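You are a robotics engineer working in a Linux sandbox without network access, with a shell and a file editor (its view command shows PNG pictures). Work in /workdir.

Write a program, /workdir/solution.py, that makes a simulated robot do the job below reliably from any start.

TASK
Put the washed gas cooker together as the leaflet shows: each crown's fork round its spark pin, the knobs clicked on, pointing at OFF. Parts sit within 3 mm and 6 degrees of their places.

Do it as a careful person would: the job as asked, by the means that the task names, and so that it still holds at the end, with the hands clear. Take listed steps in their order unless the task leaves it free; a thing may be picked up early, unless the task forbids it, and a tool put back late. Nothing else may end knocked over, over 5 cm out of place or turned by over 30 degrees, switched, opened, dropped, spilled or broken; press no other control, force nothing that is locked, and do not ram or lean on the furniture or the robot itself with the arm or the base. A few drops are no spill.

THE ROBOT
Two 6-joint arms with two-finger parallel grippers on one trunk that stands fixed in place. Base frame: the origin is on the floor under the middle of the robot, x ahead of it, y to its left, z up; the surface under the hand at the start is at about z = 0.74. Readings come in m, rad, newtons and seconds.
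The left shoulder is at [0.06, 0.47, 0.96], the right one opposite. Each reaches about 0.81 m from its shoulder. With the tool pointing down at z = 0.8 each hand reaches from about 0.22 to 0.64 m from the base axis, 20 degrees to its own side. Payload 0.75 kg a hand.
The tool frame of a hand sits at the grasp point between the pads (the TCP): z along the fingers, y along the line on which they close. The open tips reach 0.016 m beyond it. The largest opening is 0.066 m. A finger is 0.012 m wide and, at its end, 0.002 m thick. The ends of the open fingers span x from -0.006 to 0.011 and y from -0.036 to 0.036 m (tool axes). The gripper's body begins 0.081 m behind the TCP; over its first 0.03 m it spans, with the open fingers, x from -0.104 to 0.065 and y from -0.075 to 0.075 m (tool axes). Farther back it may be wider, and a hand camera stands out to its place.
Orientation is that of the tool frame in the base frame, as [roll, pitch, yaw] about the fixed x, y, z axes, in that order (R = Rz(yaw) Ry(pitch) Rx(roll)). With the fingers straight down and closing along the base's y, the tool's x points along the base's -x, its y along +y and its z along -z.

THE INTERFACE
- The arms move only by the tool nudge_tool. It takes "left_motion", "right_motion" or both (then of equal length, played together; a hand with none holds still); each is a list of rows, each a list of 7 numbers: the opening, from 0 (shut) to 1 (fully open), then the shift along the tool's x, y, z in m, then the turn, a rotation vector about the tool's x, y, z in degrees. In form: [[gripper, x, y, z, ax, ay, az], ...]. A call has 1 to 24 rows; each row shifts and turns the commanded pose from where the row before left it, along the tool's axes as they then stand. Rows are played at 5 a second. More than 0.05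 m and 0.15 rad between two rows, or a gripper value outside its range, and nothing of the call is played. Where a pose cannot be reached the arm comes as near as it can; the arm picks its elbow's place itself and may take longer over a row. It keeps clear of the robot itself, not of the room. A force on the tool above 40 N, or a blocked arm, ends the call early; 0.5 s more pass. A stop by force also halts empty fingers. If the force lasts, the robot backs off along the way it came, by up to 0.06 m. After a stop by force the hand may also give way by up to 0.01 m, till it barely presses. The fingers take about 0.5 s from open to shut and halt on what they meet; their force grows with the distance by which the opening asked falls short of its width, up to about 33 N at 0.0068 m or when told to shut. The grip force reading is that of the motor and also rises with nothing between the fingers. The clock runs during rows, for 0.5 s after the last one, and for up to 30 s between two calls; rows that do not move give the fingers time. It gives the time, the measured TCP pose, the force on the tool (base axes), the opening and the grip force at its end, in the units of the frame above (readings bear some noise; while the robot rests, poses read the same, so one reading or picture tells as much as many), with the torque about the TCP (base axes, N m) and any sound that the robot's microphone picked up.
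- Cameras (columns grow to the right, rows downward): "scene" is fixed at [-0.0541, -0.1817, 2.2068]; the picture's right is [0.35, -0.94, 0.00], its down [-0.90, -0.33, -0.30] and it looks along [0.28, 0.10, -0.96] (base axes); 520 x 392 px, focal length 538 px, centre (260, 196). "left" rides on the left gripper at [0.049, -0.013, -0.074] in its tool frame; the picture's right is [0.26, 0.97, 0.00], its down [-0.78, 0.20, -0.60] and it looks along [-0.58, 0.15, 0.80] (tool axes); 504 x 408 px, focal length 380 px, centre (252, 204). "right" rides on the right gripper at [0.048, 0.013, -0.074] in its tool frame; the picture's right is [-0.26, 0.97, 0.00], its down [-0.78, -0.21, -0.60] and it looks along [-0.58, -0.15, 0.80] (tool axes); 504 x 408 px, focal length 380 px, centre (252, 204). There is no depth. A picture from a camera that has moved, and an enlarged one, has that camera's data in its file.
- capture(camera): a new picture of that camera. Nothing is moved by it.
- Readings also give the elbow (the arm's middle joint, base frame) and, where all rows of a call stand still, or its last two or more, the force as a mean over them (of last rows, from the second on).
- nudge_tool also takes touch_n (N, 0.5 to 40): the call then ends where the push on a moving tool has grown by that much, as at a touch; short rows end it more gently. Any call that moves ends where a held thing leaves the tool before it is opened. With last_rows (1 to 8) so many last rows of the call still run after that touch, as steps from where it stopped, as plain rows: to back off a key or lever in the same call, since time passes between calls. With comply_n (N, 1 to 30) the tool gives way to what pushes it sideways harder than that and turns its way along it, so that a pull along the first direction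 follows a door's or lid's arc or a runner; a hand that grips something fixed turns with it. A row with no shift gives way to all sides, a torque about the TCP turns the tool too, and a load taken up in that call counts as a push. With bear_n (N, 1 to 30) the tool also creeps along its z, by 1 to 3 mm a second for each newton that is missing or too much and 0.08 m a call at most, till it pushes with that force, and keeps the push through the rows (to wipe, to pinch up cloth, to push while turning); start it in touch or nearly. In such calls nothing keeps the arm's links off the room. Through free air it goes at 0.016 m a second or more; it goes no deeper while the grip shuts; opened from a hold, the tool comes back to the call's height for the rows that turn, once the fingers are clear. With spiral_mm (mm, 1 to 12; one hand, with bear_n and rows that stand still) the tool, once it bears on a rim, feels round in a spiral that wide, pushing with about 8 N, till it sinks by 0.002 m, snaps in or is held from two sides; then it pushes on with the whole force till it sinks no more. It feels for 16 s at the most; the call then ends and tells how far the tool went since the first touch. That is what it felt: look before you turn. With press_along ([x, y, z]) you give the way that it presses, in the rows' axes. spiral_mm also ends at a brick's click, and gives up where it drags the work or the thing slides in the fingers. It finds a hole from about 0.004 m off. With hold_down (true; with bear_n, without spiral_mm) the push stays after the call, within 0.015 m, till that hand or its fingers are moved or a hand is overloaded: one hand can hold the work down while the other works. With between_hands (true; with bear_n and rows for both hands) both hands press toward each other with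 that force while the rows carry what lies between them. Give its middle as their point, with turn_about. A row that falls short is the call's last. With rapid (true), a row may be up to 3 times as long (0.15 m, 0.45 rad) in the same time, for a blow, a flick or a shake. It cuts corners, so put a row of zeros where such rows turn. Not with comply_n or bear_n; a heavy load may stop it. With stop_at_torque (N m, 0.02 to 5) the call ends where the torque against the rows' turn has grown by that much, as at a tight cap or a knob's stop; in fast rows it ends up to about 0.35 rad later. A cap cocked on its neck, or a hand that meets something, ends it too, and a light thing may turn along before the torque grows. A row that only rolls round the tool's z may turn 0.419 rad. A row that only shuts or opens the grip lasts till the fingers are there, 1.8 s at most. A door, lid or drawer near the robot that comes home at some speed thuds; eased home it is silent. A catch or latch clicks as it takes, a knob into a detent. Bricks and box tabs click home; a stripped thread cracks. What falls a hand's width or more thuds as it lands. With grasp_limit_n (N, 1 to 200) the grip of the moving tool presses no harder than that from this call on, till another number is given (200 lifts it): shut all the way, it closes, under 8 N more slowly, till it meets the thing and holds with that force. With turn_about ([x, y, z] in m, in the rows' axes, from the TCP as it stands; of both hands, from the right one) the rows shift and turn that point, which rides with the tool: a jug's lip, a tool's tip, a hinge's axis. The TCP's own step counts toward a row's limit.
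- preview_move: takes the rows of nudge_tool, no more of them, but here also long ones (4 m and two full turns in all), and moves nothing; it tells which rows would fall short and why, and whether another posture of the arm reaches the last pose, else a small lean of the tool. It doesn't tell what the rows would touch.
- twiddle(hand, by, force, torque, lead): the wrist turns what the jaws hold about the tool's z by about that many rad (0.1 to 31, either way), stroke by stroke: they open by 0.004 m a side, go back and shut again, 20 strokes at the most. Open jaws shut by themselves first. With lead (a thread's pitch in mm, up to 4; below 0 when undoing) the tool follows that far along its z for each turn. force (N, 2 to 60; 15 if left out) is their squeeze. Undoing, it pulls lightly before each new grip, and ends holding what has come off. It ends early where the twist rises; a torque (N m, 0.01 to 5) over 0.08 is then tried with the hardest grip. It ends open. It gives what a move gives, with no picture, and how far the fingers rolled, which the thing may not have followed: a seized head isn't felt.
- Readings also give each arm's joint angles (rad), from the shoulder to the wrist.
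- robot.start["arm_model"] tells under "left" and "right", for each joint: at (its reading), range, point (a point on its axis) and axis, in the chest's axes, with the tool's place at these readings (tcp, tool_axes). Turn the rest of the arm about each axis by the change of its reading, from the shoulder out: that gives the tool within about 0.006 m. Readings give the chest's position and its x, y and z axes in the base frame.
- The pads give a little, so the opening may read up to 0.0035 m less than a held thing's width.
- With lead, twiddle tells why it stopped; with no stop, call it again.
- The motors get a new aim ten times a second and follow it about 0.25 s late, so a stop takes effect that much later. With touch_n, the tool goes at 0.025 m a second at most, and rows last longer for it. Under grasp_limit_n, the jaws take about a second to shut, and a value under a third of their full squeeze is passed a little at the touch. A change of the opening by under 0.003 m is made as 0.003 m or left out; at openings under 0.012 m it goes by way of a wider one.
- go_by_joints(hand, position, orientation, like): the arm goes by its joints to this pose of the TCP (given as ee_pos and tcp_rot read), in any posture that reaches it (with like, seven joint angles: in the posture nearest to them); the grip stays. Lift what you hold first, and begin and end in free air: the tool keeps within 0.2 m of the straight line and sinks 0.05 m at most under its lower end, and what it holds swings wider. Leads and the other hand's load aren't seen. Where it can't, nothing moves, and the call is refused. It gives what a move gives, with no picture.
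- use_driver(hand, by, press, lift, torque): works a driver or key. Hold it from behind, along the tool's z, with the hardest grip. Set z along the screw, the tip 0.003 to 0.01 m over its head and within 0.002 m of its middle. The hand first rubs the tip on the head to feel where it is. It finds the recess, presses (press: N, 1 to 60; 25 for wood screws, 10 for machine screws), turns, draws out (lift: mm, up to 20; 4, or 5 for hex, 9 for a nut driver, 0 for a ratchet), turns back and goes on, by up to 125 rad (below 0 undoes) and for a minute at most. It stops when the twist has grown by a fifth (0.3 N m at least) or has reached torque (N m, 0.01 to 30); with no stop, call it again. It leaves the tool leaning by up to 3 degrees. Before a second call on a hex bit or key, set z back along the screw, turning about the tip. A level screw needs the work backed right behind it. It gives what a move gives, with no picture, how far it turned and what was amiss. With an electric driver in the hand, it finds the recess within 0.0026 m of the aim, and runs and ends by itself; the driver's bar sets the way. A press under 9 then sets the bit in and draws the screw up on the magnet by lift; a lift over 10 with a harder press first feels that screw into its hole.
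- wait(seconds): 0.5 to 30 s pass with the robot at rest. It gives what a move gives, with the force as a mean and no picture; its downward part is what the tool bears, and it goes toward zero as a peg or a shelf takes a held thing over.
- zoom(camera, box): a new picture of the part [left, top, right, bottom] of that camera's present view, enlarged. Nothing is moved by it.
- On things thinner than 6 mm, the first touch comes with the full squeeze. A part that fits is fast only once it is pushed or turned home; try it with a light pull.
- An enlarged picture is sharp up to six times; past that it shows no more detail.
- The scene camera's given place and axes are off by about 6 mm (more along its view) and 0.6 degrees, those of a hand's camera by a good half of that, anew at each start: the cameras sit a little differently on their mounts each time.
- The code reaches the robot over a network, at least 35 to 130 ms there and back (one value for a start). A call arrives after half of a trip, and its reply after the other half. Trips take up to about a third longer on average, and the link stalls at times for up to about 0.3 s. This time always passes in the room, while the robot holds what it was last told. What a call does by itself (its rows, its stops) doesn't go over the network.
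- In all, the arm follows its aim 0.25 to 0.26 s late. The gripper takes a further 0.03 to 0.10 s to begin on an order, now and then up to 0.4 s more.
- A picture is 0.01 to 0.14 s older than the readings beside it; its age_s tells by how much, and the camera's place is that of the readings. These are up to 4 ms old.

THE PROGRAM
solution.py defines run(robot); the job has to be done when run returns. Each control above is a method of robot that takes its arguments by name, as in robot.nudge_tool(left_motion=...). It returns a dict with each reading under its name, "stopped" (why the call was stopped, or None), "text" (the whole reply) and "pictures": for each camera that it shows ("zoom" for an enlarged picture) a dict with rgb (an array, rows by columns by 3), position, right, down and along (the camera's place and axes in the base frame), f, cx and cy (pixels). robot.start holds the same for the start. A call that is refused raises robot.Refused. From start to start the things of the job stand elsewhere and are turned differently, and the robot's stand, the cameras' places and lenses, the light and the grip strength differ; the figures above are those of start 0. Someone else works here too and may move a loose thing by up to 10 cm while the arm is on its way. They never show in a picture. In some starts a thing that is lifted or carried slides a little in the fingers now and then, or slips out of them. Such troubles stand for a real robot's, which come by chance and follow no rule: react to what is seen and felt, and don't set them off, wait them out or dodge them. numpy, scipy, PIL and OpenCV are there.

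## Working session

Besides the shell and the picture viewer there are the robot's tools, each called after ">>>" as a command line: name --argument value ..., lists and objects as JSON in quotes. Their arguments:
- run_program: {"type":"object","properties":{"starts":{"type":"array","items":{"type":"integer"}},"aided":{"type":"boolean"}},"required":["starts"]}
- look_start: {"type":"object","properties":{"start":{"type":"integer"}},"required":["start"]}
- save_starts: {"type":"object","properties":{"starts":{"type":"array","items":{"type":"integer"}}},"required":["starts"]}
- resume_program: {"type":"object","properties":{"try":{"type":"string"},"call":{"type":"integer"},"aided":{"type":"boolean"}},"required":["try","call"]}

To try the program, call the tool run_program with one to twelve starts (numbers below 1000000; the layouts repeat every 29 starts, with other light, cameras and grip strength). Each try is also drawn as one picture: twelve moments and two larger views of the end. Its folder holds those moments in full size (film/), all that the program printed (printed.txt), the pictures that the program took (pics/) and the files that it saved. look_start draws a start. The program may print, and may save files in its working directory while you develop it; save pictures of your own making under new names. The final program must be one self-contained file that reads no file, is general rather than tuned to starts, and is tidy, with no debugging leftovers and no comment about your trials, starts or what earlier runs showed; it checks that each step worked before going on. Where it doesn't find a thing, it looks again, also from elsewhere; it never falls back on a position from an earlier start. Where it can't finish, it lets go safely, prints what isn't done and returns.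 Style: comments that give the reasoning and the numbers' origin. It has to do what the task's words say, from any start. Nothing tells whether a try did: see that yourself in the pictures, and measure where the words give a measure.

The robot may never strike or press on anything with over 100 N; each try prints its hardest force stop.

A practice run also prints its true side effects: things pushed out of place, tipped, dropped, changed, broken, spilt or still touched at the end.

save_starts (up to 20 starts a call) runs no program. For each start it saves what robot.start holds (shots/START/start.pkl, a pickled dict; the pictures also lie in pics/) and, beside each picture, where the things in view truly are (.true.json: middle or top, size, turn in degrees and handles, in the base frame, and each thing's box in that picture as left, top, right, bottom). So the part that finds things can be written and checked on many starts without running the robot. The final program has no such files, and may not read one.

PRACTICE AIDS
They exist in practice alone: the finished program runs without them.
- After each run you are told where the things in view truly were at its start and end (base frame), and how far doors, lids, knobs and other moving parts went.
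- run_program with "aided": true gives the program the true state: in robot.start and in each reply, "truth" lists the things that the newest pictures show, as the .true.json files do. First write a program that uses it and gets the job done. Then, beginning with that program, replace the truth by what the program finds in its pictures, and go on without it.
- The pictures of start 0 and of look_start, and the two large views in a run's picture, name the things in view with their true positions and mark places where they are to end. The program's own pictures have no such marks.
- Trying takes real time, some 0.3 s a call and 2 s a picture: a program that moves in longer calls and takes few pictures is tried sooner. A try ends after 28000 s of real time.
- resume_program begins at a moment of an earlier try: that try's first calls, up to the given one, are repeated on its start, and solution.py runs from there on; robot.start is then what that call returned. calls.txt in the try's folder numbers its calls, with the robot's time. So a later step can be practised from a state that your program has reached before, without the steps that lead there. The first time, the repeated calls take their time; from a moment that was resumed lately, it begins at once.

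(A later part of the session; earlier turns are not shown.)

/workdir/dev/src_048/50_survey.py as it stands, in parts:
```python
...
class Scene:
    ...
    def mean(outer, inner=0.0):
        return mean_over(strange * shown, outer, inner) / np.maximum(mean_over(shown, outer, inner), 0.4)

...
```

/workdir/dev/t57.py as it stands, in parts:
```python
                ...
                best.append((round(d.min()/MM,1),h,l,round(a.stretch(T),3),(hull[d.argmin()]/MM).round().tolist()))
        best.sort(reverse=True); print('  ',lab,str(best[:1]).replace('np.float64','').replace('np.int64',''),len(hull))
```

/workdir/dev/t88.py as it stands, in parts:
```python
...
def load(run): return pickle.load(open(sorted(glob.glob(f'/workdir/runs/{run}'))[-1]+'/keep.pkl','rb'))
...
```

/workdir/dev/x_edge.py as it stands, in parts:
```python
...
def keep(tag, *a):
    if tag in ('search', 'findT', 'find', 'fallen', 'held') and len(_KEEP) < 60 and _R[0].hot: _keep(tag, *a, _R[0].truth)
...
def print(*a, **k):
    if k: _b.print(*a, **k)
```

```bash
cd /workdir/dev; cat src/00_head.py src/30_things.py
```

```text
"""Put the washed gas cooker together: crowns, caps, pot supports, then knobs.

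The fixed camera finds the cooker and the parts. Each hand's camera is then
calibrated against its own fingers and against the cooker, because the joint
readings are degrees off. Every part is measured before the grasp, in the hand
and on its seat by fitting a model of its edges to the picture. A part that one
arm cannot carry to its seat with a nearly upright hand is first set down where
that arm, or the other one, can take it well. One that no grasp reaches is
shoved clear with shut fingers, or drawn in with a pot support.

Whatever goes amiss raises Trouble: the hands are freed, the part is looked for
anew, and the next attempt is made from another side.

Lengths are in metres, angles in radians, poses are 4 x 4 matrices in the base
frame unless their name says otherwise.
"""
import collections
import contextlib
import itertools

import cv2
import numpy as np
from scipy.spatial.transform import Rotation

MM = 0.001
DEG = np.pi / 180
UP = np.array([0.0, 0.0, 1.0])


class Trouble(Exception):
    """A step did not work out; the caller looks again and retries."""


# ---------------------------------------------------------------- poses

def rot_y(a):
    c, s = np.cos(a), np.sin(a)
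    return np.array([[c, 0, s], [0, 1, 0], [-s, 0, c]])


def rot_z(a):
    c, s = np.cos(a), np.sin(a)
    return np.array([[c, -s, 0], [s, c, 0], [0, 0, 1]])


def frame(position=(0, 0, 0), axes=np.eye(3)):
    pose = np.eye(4)
    pose[:3, :3], pose[:3, 3] = axes, position
    return pose


def level(position=(0, 0, 0), yaw=0.0):
    return frame(position, rot_z(yaw))


def upright(pose):
    return level(pose[:3, 3], yaw_of(pose))


def inv(pose):
    return frame(-pose[:3, :3].T @ pose[:3, 3], pose[:3, :3].T)


def apply(pose, points):
    return np.asarray(points) @ pose[:3, :3].T + pose[:3, 3]


def from_twist(twist):
    """Pose from six numbers: a shift and a rotation vector."""
    return frame(twist[:3], cv2.Rodrigues(np.array(twist[3:], float))[0])


def to_twist(pose):
    return np.r_[pose[:3, 3], Rotation.from_matrix(pose[:3, :3]).as_rotvec()]


def shifted(pose, shift):
    return frame(pose[:3, 3] + shift, pose[:3, :3])


def blend(a, b, share):
    return a @ from_twist(share * to_twist(inv(a) @ b))


def paced(poses, step):
    """The same path, with poses put in so that none is more than `step` from the last."""
    counts = [int(norm((b - a)[:3, 3]) / step) + 1 for a, b in zip(poses, poses[1:])]
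    return poses[:1] + [blend(a, b, (k + 1) / count)
                        for a, b, count in zip(poses, poses[1:], counts) for k in range(count)]


def spread_at(pose, deviations):
    """The covariance, in a thing's own frame, of errors in the frame in which it has this pose."""
    slopes = np.array([to_twist(inv(pose) @ from_twist(1e-5 * axis) @ pose) / 1e-5 for axis in np.eye(6)]).T
    return (slopes * deviations) @ (slopes * deviations).T


def yaw_of(pose):
    return np.arctan2(pose[1, 0] - pose[0, 1], pose[0, 0] + pose[1, 1])


def tilt_of(pose):
    return np.arccos(np.clip(pose[2, 2], -1, 1))


def lean_of(hand):
    return np.pi - tilt_of(hand)


def wrap(angle, period=2 * np.pi):
    return (angle + period / 2) % period - period / 2


def norm(vector):
    return float(np.linalg.norm(vector))


def unit(vectors):
    return vectors / (np.linalg.norm(vectors, axis=-1, keepdims=True) + 1e-12)


def hand_axes(heading, lean):
    """Fingers down, then leant toward `heading`, the way the hand's camera looks.

    The fingers always close along a level line."""
    return rot_z(heading) @ rot_y(-lean) @ np.diag([-1.0, 1.0, -1.0])


# ---------------------------------------------------------------- the things

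# From the robot's description. The other sizes are measured from pictures taken from several sides.
FULL_OPENING = 66 * MM
# A finger: its inner face narrows to a 10 mm edge, 16.5 mm beyond the TCP.
TIP = np.array([2.9, 0, 16.5]) * MM
FINGER = np.array([[7.8, 0, 16.5], [-2.0, 0, 16.5], [-18.6, 4.5, -30],
                   [7.8, 2.1, 16.5], [17.2, 22.2, -30]]) * MM
FINGER_BLADE = np.vstack([FINGER, np.array([[-18.6, 22.2, -30], [17.2, 4.5, -30]]) * MM])
# A box round the root of a finger, which hides much when the fingers are near each other.
FINGER_ROOT = np.array([[x, y, z] for x in (-24, 21) for y in (3, 27) for z in (-27, -60)]) * MM
FINGER_SKIN = np.array([FINGER_BLADE[tip] + (FINGER_BLADE[root] - FINGER_BLADE[tip]) * back / 46.5
                        for tip, root in ((0, 6), (1, 2), (3, 4), (1, 5)) for back in (0, 3, 7, 12, 19, 27, 36, 46.5)])
# Its heel bulges out toward the camera.
FINGER_HEEL = np.array([(x, y, z) for x, z in ((26, -36), (30, -44), (24, -53), (-22, -40), (-24, -50))
                        for y in (5, 25)]) * MM
# The fingers' rails, the box that sticks out opposite the camera, and the camera in its own frame.
HAND_BODY = np.array([(x, y, z) for xs, ys in (((-22, 22), range(-75, 76, 25)), ((-104, -80, -55), (-24, 0, 24)))
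                      for x in xs for y in ys for z in (-81, -111)]) * MM
CAMERA_BOX = np.array(list(itertools.product((-9, 9), (-9, 9), (0, -12)))) * MM

# The cooker's frame lies on its top under the middle burner; x points from the
# knobs to the burners, which is also the way to OFF and to the spark pins.
COOKER_HEIGHT = 58 * MM
COOKER_FRONT, COOKER_BACK, COOKER_SIDE, COOKER_BEVEL = -130.7 * MM, 85 * MM, 250.5 * MM, 4 * MM
COOKER_BOX = np.array([(x, y, z) for x in (COOKER_FRONT, COOKER_BACK) for y in (-COOKER_SIDE, COOKER_SIDE)
                       for z in (-COOKER_HEIGHT, 0)])
BURNERS = (166.7 * MM, 0.0, -166.7 * MM)
DISH_FOOT, DISH_TOP, DISH_HEIGHT = 54.15 * MM, 50.5 * MM, 5.75 * MM
SOCKET_HEIGHT = 15.6 * MM
STEM_X, STEM_RADIUS, STEM_HEIGHT = -105.1 * MM, 2.9 * MM, 13 * MM
SIZES = ("small", "medium", "large")
SOCKET = dict(zip(SIZES, np.array([15.7, 17.3, 18.8]) * MM))
BORE = dict(zip(SIZES, np.array([8.7, 10.25, 11.8]) * MM))
PIN_X = dict(zip(SIZES, np.array([27.2, 31.3, 35.4]) * MM))
PIN_HEIGHT = 29 * MM
RING_BORE = 54.8 * MM
# The gas inlet sticks out at the back: x, y, radius and top of a cylinder round it.
INLET = (95 * MM, 190 * MM, 15 * MM, -15 * MM)


def finger_points(points, opening):
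    return [(points + [0, opening / 2, 0]) * [1, side, 1] for side in (1, -1)]


def finger_outline(opening):
    edges = []
    for near, far, root, outer, outer_root in finger_points(FINGER, opening):
        edges += [line(near + 0.1 * (far - near), far + 0.1 * (near - far), 10),
                  line(far + 0.03 * (root - far), far + 0.8 * (root - far), 24),
                  line(outer + 0.03 * (outer_root - outer), outer + 0.55 * (outer_root - outer), 24)]
    return lambda eye: joined(edges)


def socket_edges(y, size, eye):
    return [circle((0, y, SOCKET_HEIGHT), SOCKET[size], 36),
            circle((0, y, SOCKET_HEIGHT), BORE[size], 24),
            circle((0, y, DISH_HEIGHT), SOCKET[size], 36, eye, 0.25)]


def cooker_outline(sizes):
    """`sizes` names each burner's socket, or holds None where it is unknown or covered."""
    def outline(eye):
        edges = []
        for y, size in zip(BURNERS, sizes):
            edges += [circle((0, y, 0), DISH_FOOT, 90, eye, 0.25, (DISH_FOOT - DISH_TOP) / DISH_HEIGHT),
                      circle((0, y, DISH_HEIGHT), DISH_TOP, 90),
                      circle((STEM_X, y, STEM_HEIGHT), STEM_RADIUS, 16)]
            edges += rod((STEM_X, y, 2 * MM), (STEM_X, y, STEM_HEIGHT - MM), STEM_RADIUS, 8, eye)
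            edges += socket_edges(y, size, eye) if size else []
        # The top's rounded edges are sharp only where they stand against the table.
        b = COOKER_BEVEL
        corners = np.array([(COOKER_BACK - b, COOKER_SIDE - b, -b), (COOKER_BACK - b, b - COOKER_SIDE, -b),
                            (COOKER_FRONT + b, b - COOKER_SIDE, -b), (COOKER_FRONT + b, COOKER_SIDE - b, -b)])
        for start, end in zip(corners, np.roll(corners, -1, 0)):
            out = np.cross(UP, unit(end - start))
            if (eye - start) @ out < 0:
                sides = rod(start, end, b, int(norm(end - start) / (5 * MM)), eye)
                edges.append(max(sides, key=lambda side: side[0][0] @ out))
        return joined(edges)
    return outline
```

```bash
cd /workdir/dev; python - <<'EOF'
import pickle
K=pickle.load(open('/workdir/runs/049_start43/keep.pkl','rb'))
for tag,a in K[::-1]:
    if isinstance(a[-1],(list,dict)) and len(a)==6:
        print(tag, str(a[-1])[:1800]); break
EOF
ls ../shots | head -40 | tr '\n' ' '
```

```text
cooker [{'name': 'table-top gas cooker', 'centre': [0.316, 0.03, 0.781], 'size': [0.5, 0.236, 0.083], 'yaw': -90.0, 'tilt': 0, 'foot_top_z': [0.74, 0.823]}, {'name': 'large flame crown', 'centre': [0.332, 0.196, 0.815], 'size': [0.058, 0.069, 0.021], 'yaw': -89.0, 'tilt': 0, 'foot_top_z': [0.805, 0.826]}, {'name': 'large flame cap', 'centre': [0.326, 0.197, 0.826], 'size': [0.059, 0.059, 0.011], 'yaw': 112.0, 'tilt': 0, 'foot_top_z': [0.82, 0.831]}, {'name': 'round pot support', 'centre': [0.328, 0.194, 0.821], 'size': [0.119, 0.119, 0.046], 'yaw': 90.0, 'tilt': 0, 'foot_top_z': [0.798, 0.844]}, {'name': 'small flame crown', 'centre': [0.333, 0.03, 0.815], 'size': [0.042, 0.053, 0.021], 'yaw': -88.0, 'tilt': 0, 'foot_top_z': [0.805, 0.826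]}, {'name': 'small flame cap', 'centre': [0.327, 0.029, 0.826], 'size': [0.043, 0.043, 0.011], 'yaw': 30.0, 'tilt': 0, 'foot_top_z': [0.82, 0.831]}, {'name': 'round pot support', 'centre': [0.328, 0.029, 0.821], 'size': [0.119, 0.119, 0.046], 'yaw': -89.0, 'tilt': 0, 'foot_top_z': [0.798, 0.844]}, {'name': 'medium flame crown', 'centre': [0.334, -0.135, 0.815], 'size': [0.05, 0.061, 0.021], 'yaw': -87.0, 'tilt': 0, 'foot_top_z': [0.805, 0.826]}, {'name': 'medium flame cap', 'centre': [0.329, -0.134, 0.826], 'size': [0.051, 0.051, 0.011], 'yaw': -89.0, 'tilt': 0, 'foot_top_z': [0.82, 0.831]}, {'name': 'round pot support', 'centre': [0.328, -0.135, 0.821], 'size': [0.119, 0.119, 0.046], 'yaw': -90.0, 'tilt': 0, 'foot_top_z': [0.798, 0.844]}, {'name': 'gas knob', 'centre': [0.224, 0.03, 0.813], 'size': [0.032, 0.032, 0.026], 'yaw': -87.0, 'tilt': 0, 'foot_top_z': [0.8, 0.826]}, {'name': 'gas knob', 'centre': [0.225, -0.135, 0.813], 'size': [0.032, 0.032, 0.026], 'yaw': -88.0, 'tilt': 0, 'foot_top_z': [0.8, 0.826]}, {'name': 'gas knob', 'centre':
0 1 10 11 12 13 14 15 16 17 18 19 2 20 21 22 23 24 25 26 27 28 3 4 5 6 7 8 9 
```

```bash
cd /workdir/dev; cat > offs.py <<'EOF'
import pickle,glob,sys,numpy as np
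rows={}
for run in sys.argv[1:]:
  for d in sorted(glob.glob(f'/workdir/runs/{run}_start*')):
    try: K=pickle.load(open(d+'/keep.pkl','rb'))
    except Exception: continue
    T=[a[-1] for tag,a in K if len(a)==6 and isinstance(a[-1],list)]
    ck=[t for L in T for t in L if 'cooker' in t['name']][-1]
    c=np.array(ck['centre'][:2]); y=np.radians(ck['yaw'])
    best=max(T[-6:],key=len)
    kn=[np.array(t['centre'][:2]) for t in best if 'knob' in t['name'] and abs(t['centre'][2]-.813)<.002]
    if len(kn)==3:
        kn=np.array(kn); u=np.array([np.cos(y),np.sin(y)]); k=kn[np.argsort(kn@u)]; y=np.arctan2(*(k[2]-k[0])[::-1])
    R=np.array([[np.cos(y),-np.sin(y)],[np.sin(y),np.cos(y)]])
    for t in best:
        n=t['name'].split()[-1]
        if n not in('crown','cap','support','knob') or t['centre'][2]<.8: continue
        p=(np.array(t['centre'][:2])-c)@R*1000; dy=(t['yaw']-np.degrees(y)+180)%360-180
        if n=='crown': p-=5.5*np.array([-np.sin(np.radians(dy)),np.cos(np.radians(dy))])
        if n=='support': dy=(dy+45)%90-45
        p[0]-=165*round(p[0]/165); p[1]-=-92.3 if n=='knob' else 12
        rows.setdefault(n,[]).append((*p,np.hypot(*p),dy,d.split('/')[-1]+t['name'][:6]))
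    del K
for n,r in rows.items():
    a=np.array([x[:4] for x in r]); print(n,len(r),'mean',a.mean(0).round(2),'sd',a.std(0).round(2),'max r',np.sort(a[:,2])[-5:].round(1),'max yaw',np.sort(abs(a[:,3]))[-5:].round(1))
    print('   ',[(x[4],round(x[0],1),round(x[1],1)) for x in sorted(r,key=lambda x:-x[2])[:4]])
EOF
python offs.py 039 040 049 | sed 's/np.float64//g'
```

```text
crown 104 mean [ 0.17  0.05  0.83 -0.09] sd [0.64 0.61 0.37 1.54] max r [1.5 1.6 1.6 1.6 1.8] max yaw [3.1 3.4 3.6 3.7 4.8]
    [('049_start40large ', (1.0), (1.5)), ('049_start98large ', (0.0), (1.6)), ('040_start75large ', (0.5), (-1.5)), ('040_start82small ', (-0.4), (1.5))]
cap 105 mean [ 0.18  0.07  1.11 -3.07] sd [ 0.92  0.83  0.57 99.98] max r [2.1 2.2 2.2 2.4 2.5] max yaw [176.7 177.2 178.4 178.4 179.9]
    [('039_start74large ', (2.0), (1.5)), ('039_start57large ', (-1.9), (-1.5)), ('049_start98large ', (-0.5), (2.1)), ('049_start43large ', (-1.9), (-1.0))]
support 105 mean [ 0.14  0.2   1.2  -0.09] sd [0.92 0.85 0.46 0.51] max r [2.  2.  2.  2.  2.1] max yaw [1.  1.1 1.2 1.2 1.3]
    [('039_start57round ', (-1.8), (-1.0)), ('049_start96round ', (2.0), (0.5)), ('039_start74round ', (2.0), (-0.5)), ('039_start73round ', (1.7), (1.0))]
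knob 105 mean [0.   0.32 0.52 0.25] sd [0.37 0.3  0.24 1.18] max r [1.  1.  1.  1.2 1.2] max yaw [2.5 2.7 2.7 3.4 3.5]
    [('039_start73gas kn', (0.9), (0.8)), ('049_start44gas kn', (0.9), (0.8)), ('040_start82gas kn', (-0.6), (0.8)), ('049_start44gas kn', (1.0), (0.3))]
```

```bash
cd /workdir/dev; ./build.sh final; python lint.py; wc ../solution.py; sed -n 1,1p ../solution.py; grep -n -i "DBG\|say(\|note(\|keep(\|truth\|open(\|pickle\|start [0-9]\|trial\|earlier run" ../solution.py; cat src/20_vision.py src/25_solids.py | grep -v "#DBG"
```

```text
2055 solution.py
unused def run
arg unused right_way_round view
[]
[]
  2055  13569 104206 ../solution.py
"""Put the washed gas cooker together: crowns, caps, pot supports, then knobs.
# ---------------------------------------------------------------- fitting edges

class View:
    """A picture with its camera. An outline is a function of the eye's place in a
    thing's own frame that gives points on the visible edges and their directions."""

    def __init__(self, picture):
        self.rgb, self.f = np.asarray(picture["rgb"]), picture["f"]
        self.centre = np.array([picture["cx"], picture["cy"]]) - 0.5
        axes = np.array([picture["right"], picture["down"], picture["along"]]).T
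        self.given = frame(picture["position"], Rotation.from_matrix(axes).as_matrix())
        self.camera = self.given
        self.free = np.zeros(self.rgb.shape[:2], np.uint8)
        self.free[3:-3, 3:-3] = 1
        # The root evens out the contrast between black parts and bright steel.
        image = cv2.GaussianBlur(16 * np.sqrt(self.rgb.astype(np.float32) + 4), (0, 0), 0.8)
        self.gx = cv2.Sobel(image, cv2.CV_32F, 1, 0) / 8
        self.gy = cv2.Sobel(image, cv2.CV_32F, 0, 1) / 8
        self.fields = {}

    def project(self, points):
        """Pixels of points given in the camera's frame."""
        return self.centre + self.f * points[..., :2] / np.maximum(points[..., 2:], 1e-3)

    def pixels(self, points):
        return self.project(apply(inv(self.camera), points))

    def on_plane(self, pixels, height):
        rays = np.c_[(np.atleast_2d(pixels) - self.centre) / self.f, np.ones(np.size(pixels) // 2)]
        rays = rays @ self.camera[:3, :3].T
        return self.camera[:3, 3] + rays * (height - self.camera[2, 3]) / rays[:, 2:]

    def sample(self, image, pixels):
        if not pixels.size:
            return np.zeros(pixels.shape[:2] + image.shape[2:])
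        return cv2.remap(image, pixels.astype(np.float32), None, cv2.INTER_LINEAR)

    def is_free(self, pixels):
        return self.sample(self.free, pixels[None])[0] > 0

    def hide(self, points, margin=3):
        """Mask out the hull of these points (base frame) as standing in the way."""
        local = apply(inv(self.camera), points)
        pixels = self.project(local[local[:, 2] > 0.005])
        if len(pixels) > 2:
            hull = cv2.convexHull(np.clip(pixels, -5000, 5000).round().astype(np.int32))
            cv2.fillConvexPoly(self.free, hull, 0)
            cv2.polylines(self.free, [hull], True, 0, 2 * margin + 1)
        self.fields = {}

    def scale(self, pose):
        """Pixels per metre at this place."""
        return self.f / norm(pose[:3, 3] - self.camera[:3, 3])

    def brightness(self, points):
        """The median grey value at those of the points that are in view."""
        pixels = self.pixels(points)
        values = self.sample(self.rgb, pixels[None])[0][self.is_free(pixels)]
        return float(np.median(values)) if len(values) else np.nan

    def _trace(self, local, directions):
        pixels = self.project(local)
        return pixels, unit(self.project(local + 1e-4 * directions) - pixels)

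    def match(self, outline, poses, blur):
        """For each pose, how well edges in the picture run along the outline (about 0 to 1)."""
        if blur not in self.fields:
            # Doubled angles ignore which side of an edge is the bright one. Slopes under 2.5 are mostly grain.
            power = (self.gx ** 2 + self.gy ** 2).mean(2) + 2.5 ** 2
            doubled = np.dstack([(self.gy ** 2 - self.gx ** 2).mean(2), (-2 * self.gx * self.gy).mean(2)])
            self.fields[blur] = cv2.GaussianBlur(doubled * (self.free / power)[..., None], (0, 0), blur)
        poses = inv(self.camera) @ np.array(poses)
        points, directions = outline(inv(poses[len(poses) // 2])[:3, 3])
        if not len(points):
            return np.zeros(len(poses))
        scores = []
        for batch in np.array_split(poses.astype(np.float32), len(poses) // 500 + 1):
            axes = batch[:, :3, :3].transpose(0, 2, 1)
            pixels, t = self._trace(points @ axes + batch[:, None, :3, 3], directions @ axes)
            got = self.sample(self.fields[blur], pixels)
            scores.append((got[..., 0] * (t[..., 0] ** 2 - t[..., 1] ** 2)
                           + got[..., 1] * 2 * t[..., 0] * t[..., 1]).mean(1))
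        return np.concatenate(scores)

    def edges(self, pixels, along, reach):
        """The offset across `along` to the likeliest edge near each pixel, and its weight."""
        across = np.stack([along[:, 1], -along[:, 0]], 1)
        steps = np.arange(-reach - 1, reach + 1.01, 0.5)
        slope = 0
        for side in (-1.5, 0, 1.5):
            at = (pixels + side * along)[:, None] + steps[None, :, None] * across[:, None]
            slope = slope + (self.sample(self.gx, at) * across[:, 0, None, None]
                             + self.sample(self.gy, at) * across[:, 1, None, None]) / 3
        slope = np.sqrt((slope ** 2).mean(2))
        # Each peak of the slope is an edge, placed by a parabola; at a slope of 3, just over the grain, it counts half.
        a, b, c = slope[:, :-2], slope[:, 1:-1], slope[:, 2:]
        weight = np.where((b > a) & (b >= c) & (b > 1), b * b / (b * b + 9), 0)
        offset = steps[1:-1] + 0.25 * np.clip((a - c) / np.minimum(a - 2 * b + c, -1e-6), -1, 1)
        best = np.arange(len(b)), (weight * np.exp(-0.5 * (offset / (0.6 * reach)) ** 2)).argmax(1)
        return across, offset[best], weight[best]

    def fit(self, outline, prior, spread, start=None, reaches=(6, 5, 4, 3, 3, 2, 2)):
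        """Pull a pose onto the picture's edges.

        `spread` is the covariance of the pose about `prior` (or its six standard
        deviations) in the thing's own frame; `reaches` are the search widths in
        pixels, one for each round."""
        spread = np.diag(np.square(spread)) if np.ndim(spread) == 1 else spread
        stiffness = np.linalg.inv(spread)
        pose = prior if start is None else start
        for reach in reaches:
            seen = inv(self.camera) @ pose
            points, directions = outline(inv(seen)[:3, 3])
            local = apply(seen, points)
            pixels, along = self._trace(local, directions @ seen[:3, :3].T)
            keep = self.is_free(pixels) & (local[:, 2] > 0.02)
            if keep.sum() < 8:
                return Fit(pose, np.zeros((6, 6)), 0.0, 0.0, 0.0)
            points, local = points[keep], local[keep]
            across, offset, weight = self.edges(pixels[keep], along[keep], reach)
            pull = np.c_[across, -(across * local[:, :2]).sum(1) / local[:, 2]] * self.f / local[:, 2:]
            pull = pull @ seen[:3, :3]
            slopes = np.c_[pull, np.cross(points, pull)]
            away, step = to_twist(inv(prior) @ pose), np.zeros(6)
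            # Reweighting lets go of the points that have caught on a shadow or on another thing.
            for _ in range(5):
                trust = weight / (1 + ((offset - slopes @ step) / (0.3 * reach)) ** 2)
                information = slopes.T @ (slopes * trust[:, None])
                step = np.linalg.solve(information + stiffness, slopes.T @ (trust * offset) - stiffness @ away)
            pose = pose @ from_twist(step)
        hits = (weight * (np.abs(offset - slopes @ step) < 1)).sum()
        return Fit(pose, information, hits, hits / len(weight), keep.mean())


class Fit:
    """A fitted pose. `hits` counts the outline's points that lie within a pixel of an edge,
    weighted by contrast; `share` is their part of those in view, and `shown` the part in view."""

    def __init__(self, pose, information, hits, share, shown):
        self.pose, self.information, self.hits, self.share = pose, information, hits, share
        # For telling models apart: up to 35 % of an outline meets edges by chance.
        self.merit = hits - 0.35 * hits / max(share, 1e-6)
        # Whether it tells that the thing is there; a sliver beside a mask may fit anything.
        self.tells = self.merit > 10 and shown > 0.3


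def grid(pose, reach, step):
    """Poses shifted over a level square round `pose`."""
    steps = np.arange(-reach, reach + step / 2, step)
    poses = np.tile(pose, (len(steps) ** 2, 1, 1))
    poses[:, :2, 3] += np.array(list(itertools.product(steps, steps)))
    return poses


def ring(centre, radius, count):
    """Points of a level circle, their directions and their outward normals."""
    angles = (np.arange(count) + 0.5) * 2 * np.pi / count
    out = np.c_[np.cos(angles), np.sin(angles), np.zeros(count)]
    return np.asarray(centre) + radius * out, np.cross(UP, out), out


def circle(centre, radius, count, eye=None, facing=0.0, rise=0.0):
    """A level circle. With an eye, only where the wall at it faces the eye; the
    wall's normal rises by `rise` for a cone, and a negative radius looks inward."""
    points, directions, out = ring(centre, abs(radius), count)
    if eye is None:
        return points, directions
    normals = unit(np.sign(radius) * out + rise * UP)
    keep = (normals * unit(eye - points)).sum(1) > facing
    return points[keep], directions[keep]


def line(a, b, count):
    a, b = np.array(a, float), np.array(b, float)
    return a + np.outer((np.arange(count) + 0.5) / count, b - a), np.tile(unit(b - a), (count, 1))


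def rod(a, b, radius, count, eye):
    """The two sides of a round rod, as the eye sees them."""
    points, directions = line(a, b, count)
    toward = eye - a - directions[0] * ((eye - a) @ directions[0])
    sine = radius / norm(toward)
    side = np.cross(directions[0], unit(toward)) * np.sqrt(max(0, 1 - sine ** 2))
    return [(points + radius * (sine * unit(toward) + s * side), directions) for s in (1, -1)]


def joined(edges):
    return np.vstack([e[0] for e in edges]), np.vstack([e[1] for e in edges])


# ---------------------------------------------------------------- solids

def rim(points, along, a, b, bevel, eye, crease):
    """What shows of a rounded edge between faces with the normals `a` and `b`: its
    silhouette, and with `crease` also the edge itself where both faces are in view."""
    toward = unit(eye - points)
    fa, fb = (a * toward).sum(1, keepdims=True), (b * toward).sum(1, keepdims=True)
    keep = ((fa * fb < 0) | (crease & (fa > 0.15) & (fb > 0.15)))[:, 0]
    return (points + bevel * (unit(abs(fb) * a + abs(fa) * b) - a - b))[keep], along[keep]


class Drum:
    """An upright round solid, hollow if it has a bore. Sizes are given in mm."""

    def __init__(self, radius, low, high, bore=0.0, bevel=0.0, crease=False, count=72):
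        self.radius, self.low, self.high, self.bore, self.bevel = np.array([radius, low, high, bore, bevel]) * MM
        self.crease, self.count = crease, count

    def contains(self, points):
        r, z = np.hypot(points[..., 0], points[..., 1]), points[..., 2]
        return (r < self.radius) & (r >= self.bore) & (z > self.low) & (z < self.high)

    def edges(self, eye):
        found = []
        for radius, side in ((self.radius, 1), (self.bore, -1))[:1 + (self.bore > 0)]:
            for height, face in ((self.high, UP), (self.low, -UP)):
                points, along, out = ring(height * UP, radius, self.count)
                found.append(rim(points, along, side * out, face, self.bevel, eye, False))
                if self.crease:
                    # The wall and its bevel mirror the table, so the visible edge is where the flat face begins.
                    toward = unit(eye - points)
                    keep = np.minimum((side * out * toward).sum(1), toward @ face) > 0.15
                    found.append(((points - side * self.bevel * out)[keep], along[keep]))
        if np.hypot(*eye[:2]) > 2 * self.radius:
            found += rod((self.low + self.bevel) * UP, (self.high - self.bevel) * UP, self.radius, 4, eye)
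        return found

    def hulls(self):
        """Convex pieces; a thin ring is cut up, so that its opening stays free."""
        points = np.stack([ring(z * UP, r, 24)[0] for z in (self.low, self.high) for r in (self.bore, self.radius)], 1)
        if self.bore < 0.8 * self.radius:
            return [points.reshape(-1, 3)]
        return list(np.concatenate([points, np.roll(points, 1, 0)], 1))


class Block:
    """A box between two corners (mm), turned by `yaw` about the thing's axis."""

    def __init__(self, low, high, bevel=0.0, yaw=0.0, step=2.0, crease=False):
        self.bounds, self.bevel, self.axes = np.array([low, high]) * MM, bevel * MM, rot_z(yaw)
        self.crease = crease
        lines = []
        for k, i, j in ((0, 1, 2), (1, 2, 0), (2, 0, 1)):
            for si, sj in itertools.product((0, 1), repeat=2):
                ends = self.bounds.copy()
                ends[:, i], ends[:, j] = self.bounds[si, i], self.bounds[sj, j]
                ends[:, k] += self.bevel, -self.bevel
                points, along = line(*ends, int(round((high[k] - low[k]) / step, 1)) or 1)
                faces = (2 * si - 1) * np.eye(3)[i], (2 * sj - 1) * np.eye(3)[j]
                lines.append(np.stack(np.broadcast_arrays(points, along, *faces)))
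        self.lines = np.concatenate(lines, 1) @ self.axes.T

    def contains(self, points):
        local = points @ self.axes
        return ((local > self.bounds[0]) & (local < self.bounds[1])).all(-1)

    def edges(self, eye):
        return [rim(*self.lines, self.bevel, eye, self.crease)]

    def hulls(self):
        return [np.array(list(itertools.product(*self.bounds.T))) @ self.axes.T]


def solid_outline(solids, blockers=()):
    """The outline of some solids, less what they or the `blockers` hide."""
    def outline(eye):
        points, along = joined([edge for solid in solids for edge in solid.edges(eye)])
        rays = points[:, None] + np.geomspace(3 * MM, 70 * MM, 24)[:, None] * unit(eye - points)[:, None]
        hidden = np.any([solid.contains(rays).any(1) for solid in (*solids, *blockers)], 0)
        return points[~hidden], along[~hidden]
    return outline
```

```bash
cd /workdir/dev; cat src/32_parts.py src/40_calib.py | grep -v "#DBG"
```

```text
# ---------------------------------------------------------------- the loose parts

# How far a part may be from where it is expected: standing on a flat top, and lying anyhow.
STANDING = np.r_[5 * MM, 5 * MM, 2 * MM, 0.5 * DEG, 0.5 * DEG, 5 * DEG]
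ANYHOW = np.r_[5 * MM, 5 * MM, 5 * MM, 8 * DEG, 8 * DEG, 8 * DEG]


class Grip:
    """A way to take a part; sizes are given in mm. The fingers open by `spare` more than `width`,
    and close with their tips `height` over its foot and `back` from its axis. Leaning, their edge
    dips at its rear end, so they go up and ahead by `lift` times the lean's sine.
    A grip with a `cost` is the less sure one; a `makeshift` is good for fetching but not for seating.
    With no width, the shut fingers come down `aside` of the part, to shove it."""

    def __init__(self, width, height, lift=0.0, back=0.0, aside=0.0, spare=18.0,
                 headings=None, cost=0.0, makeshift=False):
        self.width, self.height, self.lift, self.back, self.aside = np.array([width, height, lift, back, aside]) * MM
        self.opening = min(FULL_OPENING, self.width + spare * MM) if width else 0.0
        self.headings, self.cost, self.makeshift = headings, cost, makeshift

    def pose(self, heading, lean):
        """The hand's pose in the part's frame."""
        axes, lift = hand_axes(heading, lean), self.lift * np.sin(lean)
        return frame(rot_z(heading) @ (lift - self.back, self.aside, self.height + lift) - axes @ TIP, axes)


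def shoves(radius, height):
    """Ways to shove a round part, from its side or from more behind; the shut tips reach 4 mm from their middle."""
    return [Grip(0, height, lift=2.5, back=(radius + 7) * np.cos(angle), aside=(radius + 7) * np.sin(angle))
            for angle in np.array([-85, -72, -60, -45, 45, 60, 72, 85]) * DEG]


class Part:
    """A loose part. Its frame lies at the middle of its foot, with x along the fork
    or the knob's mark. The first `round_solids` of its solids look alike at any yaw.

    period     the yaw after which it repeats itself, 0 if it is round
    rise       the height of its foot over the cooker's top when it is seated
    sink       how far it goes down from first meeting its seat until it is home
    foot       the radius that it stands on
    easy_lean  the hand's lean up to which it is seated without trouble
    plain      the share of its outline that must fit for it to count as seen
    askew      how far it may sit rolled or turned between the pads
    peek       how far beyond its seat it is first held, for the camera to see that seat
    slack      the yaw from its seat that is accepted: 6 degrees less the measuring error
    """
    size, period, round_solids, easy_lean, shoves = None, 2 * np.pi, 1, 30 * DEG, ()
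    plain, askew, peek, slack = 0.4, 3 * DEG, 0.0, 4.5 * DEG

    def __init__(self):
        self.pose, self.last_seen, self.home = None, None, None
        self.measured, self.seated = False, False
        self.seatings, self.troubles, self.shunned = 0, 0, []
        self.outline = solid_outline(self.solids)
        self.hulls = [hull for solid in self.solids for hull in solid.hulls()]
        self.corners = np.vstack(self.hulls)
        self.radius, self.height = np.hypot(*self.corners[:, :2].T).max(), self.corners[:, 2].max()
        self.name = f"{self.size} {self.kind}" if self.size else self.kind

    def lose(self):
        """Forget where it is. A mere sighting may have been a mistake, so it does not count as the last place."""
        if self.pose is not None and (self.measured or self.last_seen is None):
            self.last_seen = self.pose[:3, 3]
        self.pose, self.measured, self.seated = None, False, False

    def stance(self):
        """Its pose as a grasp has to reckon with it. The closing pads right a tilt of up to 12 degrees."""
        return self.pose if tilt_of(self.pose) > 12 * DEG else upright(self.pose)

    def posts(self):
        """Upright cylinders (x, y, radius, top) that enclose the part."""
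        return np.array([[*self.pose[:2, 3], self.radius, apply(self.pose, self.corners)[:, 2].max()]])

    def in_the_way(self, points):
        """Whether points of the hand (last axis but one) would meet the part where they should not."""
        return np.zeros(points.shape[:-2], bool)

    def locate(self, view, guess, reach, spread, trusted=False):
        """Find the part, at any yaw, within `reach` of a guessed pose. A `trusted` guess
        keeps its yaw unless the part has been moved or plainly shows another."""
        scale = view.scale(guess)
        blur = max(1.0, round(0.7 * MM * scale))
        centred = solid_outline(self.solids[:self.round_solids])
        guesses = grid(guess, reach, blur / scale)
        pose = guesses[view.match(centred, guesses, blur).argmax()]
        pose = view.fit(centred, pose, spread, reaches=(4, 3, 2)).pose
        if self.period:
            keys = solid_outline(self.solids[self.round_solids:], self.solids[:self.round_solids])
            turns = np.arange(0, self.period, 3 * DEG)
            # A few points of a mostly hidden fork match well by chance, so their number counts too.
            turned = [pose @ level(yaw=turn) for turn in turns]
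            counts = [len(keys(inv(each)[:3] @ view.camera[:, 3])[0]) for each in turned]
            scores = np.array([view.match(keys, [each], blur)[0] for each in turned]) * np.sqrt(counts)
            # A plain fork scores about 2; where it is hidden or faint, lettering can score 1 more than it.
            if trusted and norm((pose - guess)[:2, 3]) < 12 * MM:
                scores += 1.3 * np.exp(-0.5 * (wrap(turns, self.period) / (15 * DEG)) ** 2)
            pose = turned[np.argmax(scores)]
        return view.fit(self.outline, self.right_way_round(view, pose), spread)

    def locate_fallen(self, view, place, floors, reach):
        """Find the part within `reach` of a place, tipped over with its lowest point at one of some heights.
        Returns None unless it plainly fits, as one of so many poses will always fit fairly well."""
        centred, fits = solid_outline(self.solids[:self.round_solids]), []
        scale = view.scale(frame((*place, floors[0])))
        blur = max(2.0, round(self.radius / 30 * scale))
        body = np.vstack([self.corners, ring((0, 0, 0), self.foot, 12)[0]]) - UP * self.height / 2
        # Propped on a dish or on the cooker's edge, a part leans by up to 60 degrees.
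        for tilt, heading, floor in itertools.product(range(10, 60, 12), range(0, 360, 30), floors):
            axes = rot_z(heading * DEG) @ rot_y(tilt * DEG)
            middle = np.r_[place, floor - (body @ axes[2]).min()]
            guesses = grid(frame(middle - axes @ UP * self.height / 2, axes), reach, 1.5 * blur / scale)
            fits.append(view.fit(centred, guesses[view.match(centred, guesses, blur).argmax()], ANYHOW))
        fits.sort(key=lambda fit: -fit.merit)
        found = max((self.locate(view, fit.pose, 2 * MM, ANYHOW) for fit in fits[:6]), key=lambda fit: fit.merit)
        return found if found.tells and found.share > 0.5 else None

    def right_way_round(self, view, pose):
        """Settle what the outline alone leaves open."""
        return pose

    def sits_on(self, seat):
        """Once down, a part is held within 1 mm. Caught on a rim, it is 4 mm aside or up,
        or tilts by 7 degrees or more. The limits lie between the two."""
        off = inv(seat) @ self.pose
        return self.within_limits(norm(off[:2, 3]) / (2.7 * MM), off[2, 3] / (3.5 * MM),
                                  tilt_of(off) / (4.5 * DEG), self.turn_from(seat, self.pose) / self.slack)

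    def within_limits(self, *shares):
        """A small fault that stays the same however often the part is seated lies in the measuring."""
        return max(np.abs(shares)) < np.clip(0.8 + 0.2 * self.seatings, 1, 1.6)

    def turn_from(self, a, b):
        """The least yaw that takes the part from one pose to looking as in another."""
        return wrap(yaw_of(b) - yaw_of(a), self.period) if self.period else 0.0


class Crown(Part):
    kind, round_solids = "crown", 2
    # Round the pin the fork has under 6 degrees of play; beside it, it would be over 15 off.
    slack = 9 * DEG
    # It has nearly the colour of the cooker's top.
    plain = 0.3
    # Its 9 mm spigot goes into the socket.
    sink, rise = 9 * MM, 7.6 * MM

    def __init__(self, size):
        radius, hole = {"small": (21, 5.8), "medium": (25, 7.3), "large": (29, 8.8)}[size]
        self.size, self.foot = size, BORE[size]
        self.solids = [Drum(radius - 0.45, 14, 21, radius - 8.2, crease=True), Drum(radius, 9, 14, hole, crease=True),
                       Block((radius - 1, 4.2, 9), (radius + 11, 7.2, 14), 0.5, step=1.2),
                       Block((radius - 1, -7.2, 9), (radius + 11, -4.2, 14), 0.5, step=1.2)]
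        # Along its whole wall, which leaves room to slide; or else higher up, at worst just over the fork.
        self.grips = [Grip(2 * radius, 6, lift=3), Grip(2 * radius, 11, cost=1),
                      Grip(2 * radius, 15.5, lift=5, cost=4, makeshift=True)]
        self.shoves = shoves(radius, 10)
        super().__init__()

    def posts(self):
        body, fork = self.solids[1].radius, apply(self.pose, (self.radius - 6 * MM, 0, 14 * MM))
        return np.array([[*self.pose[:2, 3], body, super().posts()[0, 3]], [*fork[:2], 9.5 * MM, fork[2]]])

    def in_the_way(self, points):
        """The fingers keep a millimetre off the fork."""
        x, y, z = np.moveaxis(points, -1, 0)
        return ((x > 0) & (x < self.radius + 2 * MM) & (abs(y) < 8.5 * MM) & (z < 15 * MM)).any(-1)


class Cap(Part):
    kind, period = "cap", 0
    # Its spigot goes into the recess in the crown's top.
    sink, rise = 7.5 * MM, 21.1 * MM

    def __init__(self, size):
        radius = {"small": 21.5, "medium": 25.5, "large": 29.5}[size]
        self.size, self.foot = size, (radius - 9.5) * MM
        self.solids = [Drum(radius, 6.5, 11, bevel=0.7)]
        # With the tips 3 mm below its rim; opened less, the fingers get into tighter places.
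        self.grips = [Grip(2 * radius, 3.5, lift=2.5), Grip(2 * radius, 3.5, lift=2.5, spare=8, cost=2, makeshift=True)]
        self.shoves = shoves(radius, 4.5)
        super().__init__()


class Support(Part):
    kind, period, foot, easy_lean, askew = "pot support", np.pi / 2, 60 * MM, 25 * DEG, 0.5 * DEG
    # Its ring goes round the dish, with the prongs on the diagonals as in the leaflet.
    sink, rise = DISH_HEIGHT, 1 * MM
    solids = [Drum(59.6, 0, 11, RING_BORE / MM, 0.3, crease=True),
              *(Block(low, (64, 2.25, 45), 1.1, yaw * DEG, 3.7, crease=True) for yaw in (45, 135, 225, 315)
                for low in ((55.5, -2.25, 1), (34.2, -2.25, 39)))]
    # By the inner end of the nearest prong, as close to its middle as can be.
    grips = [Grip(4.5, 32, back=42, headings=(45, 135, 225, 315))]


class Knob(Part):
    kind, foot, easy_lean, peek = "knob", 16 * MM, 15 * DEG, 18 * MM
    sink, rise = 13 * MM, 2.5 * MM
    solids = [Drum(16, 0, 12, bevel=0.7, crease=True), Block((-15.2, -5.7, 12), (15.2, 5.7, 25.5), 2.3, step=1.5),
              Block((2.3, -1.25, 25.5), (13.4, 1.25, 25.9), step=1.0)]
    # By its ridge, just over the disc, which then bears the push onto the stem; the fingers open
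    # too little to get beside the disc. Or else by the disc.
    grips = [Grip(11.4, 14, lift=3, spare=14, headings=(0, 180)), Grip(32, 3.5, lift=2.5, cost=0.5, makeshift=True)]
    shoves, clicked = shoves(16, 5), False

    def sits_on(self, seat):
        """A knob that has clicked is on its stem, so it only has to be still there and point at OFF."""
        return self.clicked and self.within_limits(norm((self.pose - seat)[:3, 3]) / (8 * MM),
                                                   self.turn_from(seat, self.pose) / self.slack)

    def right_way_round(self, view, pose):
        """The ridge looks alike from both ends but for its white mark."""
        mark = line((4 * MM, 0, 26 * MM), (12 * MM, 0, 26 * MM), 9)[0]
        return max((pose, pose @ level(yaw=np.pi)), key=lambda each: view.brightness(apply(each, mark)))


# ---------------------------------------------------------------- calibration

def find_mount(arm, view):
    """The camera's true pose in the hand, from where the open fingers show."""
    view.camera = arm.nominal_mount
    outline = finger_outline(arm.width)
    steps = np.arange(-9, 9.1, 1.5) * MM
    guesses = [frame(shift) for shift in itertools.product(steps, repeat=3)]
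    start = guesses[view.match(outline, guesses, 2.0).argmax()]
    # The mount is off by about 3 mm and a quarter of a degree.
    found = view.fit(outline, frame(), [3 * MM] * 3 + [0.25 * DEG] * 3, start, (8, 6, 5, 4, 3, 3, 2, 2))
    found.pose = inv(found.pose) @ arm.nominal_mount
    return found


class Calibration:
    """A Kalman filter over the cooker's place and both arms' errors, fed with
    pictures of the cooker from the hands."""

    COOKER_SPREAD = np.array([15 * MM, 15 * MM, 3 * MM, 1.5 * DEG])
    # What a single view departs from the model by: play in the joints, noise in the readings.
    VIEW_SPREAD = np.array([0.5 * MM] * 3 + [0.2 * DEG] * 3)

    def __init__(self, arms):
        self.arms = arms
        self.restart(level((0, 0, TABLE_GUESS + COOKER_HEIGHT)))

    def restart(self, cooker):
        self._enter(np.r_[cooker[:3, 3], yaw_of(cooker), 0 * ARM_ERRORS, 0 * ARM_ERRORS])
        self.forget()

    def forget(self):
        self.covariance = np.diag(np.r_[self.COOKER_SPREAD, ARM_ERRORS, ARM_ERRORS] ** 2)

    def _enter(self, state):
        self.state = state
        for arm in self.arms:
            arm.errors = state[self._slots(arm)]

    def anchor(self):
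        """Keep the cooker where it is reckoned to be, so that all further news goes to the arms."""
        links = self.covariance[:, :4]
        self.covariance = self.covariance - links @ np.linalg.solve(links[:4], links.T)

    @property
    def cooker(self):
        return level(self.state[:3], self.state[3])

    def _slots(self, arm):
        return 4 + len(ARM_ERRORS) * self.arms.index(arm) + np.arange(len(ARM_ERRORS))

    def _cooker_in_hand(self, arm, reading, state):
        return inv(arm.actual(reading, state[self._slots(arm)])) @ level(state[:3], state[3])

    def update(self, arm, view, outline, wide=False):
        """Fit the cooker in a view from `arm`. If it fits, learn from it and move the
        view's camera to where the fit shows it to be."""
        expected = self._cooker_in_hand(arm, view.reading, self.state)
        slopes = np.zeros((6, len(self.state)))
        for k in np.r_[:4, self._slots(arm)]:
            nudged = self.state + 1e-5 * np.eye(len(self.state))[k]
            slopes[:, k] = to_twist(inv(expected) @ self._cooker_in_hand(arm, view.reading, nudged)) / 1e-5
        spread = slopes @ self.covariance @ slopes.T + spread_at(expected, self.VIEW_SPREAD)
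        cooker = self.cooker
        view.camera = cooker @ inv(expected) @ arm.mount
        if wide:
            # Before calibration the camera may look 10 degrees amiss.
            turns = np.arange(-13, 13.1, 0.5) * DEG
            guesses = [view.camera @ from_twist([0, 0, depth, 0, 0, roll]) for roll in np.arange(-6, 7, 2) * DEG
                       for depth in (-10 * MM, 0, 10 * MM)]
            pans = np.tile(np.eye(4), (len(turns) ** 2, 1, 1))
            pans[:, :3, :3] = Rotation.from_rotvec([(a, b, 0) for a in turns for b in turns]).as_matrix()
            guesses = np.concatenate([g @ pans @ inv(view.camera) @ cooker for g in guesses])
            scores = view.match(outline, guesses, 2.5)
            fits = [view.fit(outline, cooker, 4 * spread, guesses[k], (10, 8, 6, 5, 4, 3, 3, 2, 2))
                    for k in np.argsort(-scores)[:12:2]]
        else:
            guesses = grid(cooker, 4 * MM, 0.5 * MM)
            starts = (cooker, guesses[view.match(outline, guesses, 1.0).argmax()])
            fits = [view.fit(outline, cooker, 4 * spread, start, (5, 4, 3, 3, 2, 2)) for start in starts]
        # Edge points err alike by about 2 pixels, hence the factors of 4.
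        found = max(fits, key=lambda fit: fit.hits)
        found.good = found.hits > 15 and found.share > 0.3
        if found.good:
            after = np.linalg.inv(np.linalg.inv(spread) + found.information / 4)
            gain = self.covariance @ slopes.T @ np.linalg.inv(spread)
            self._enter(self.state + gain @ to_twist(inv(cooker) @ found.pose))
            self.covariance = self.covariance - gain @ (spread - after) @ gain.T
            view.camera = self.cooker @ inv(found.pose) @ view.camera
        return found
```

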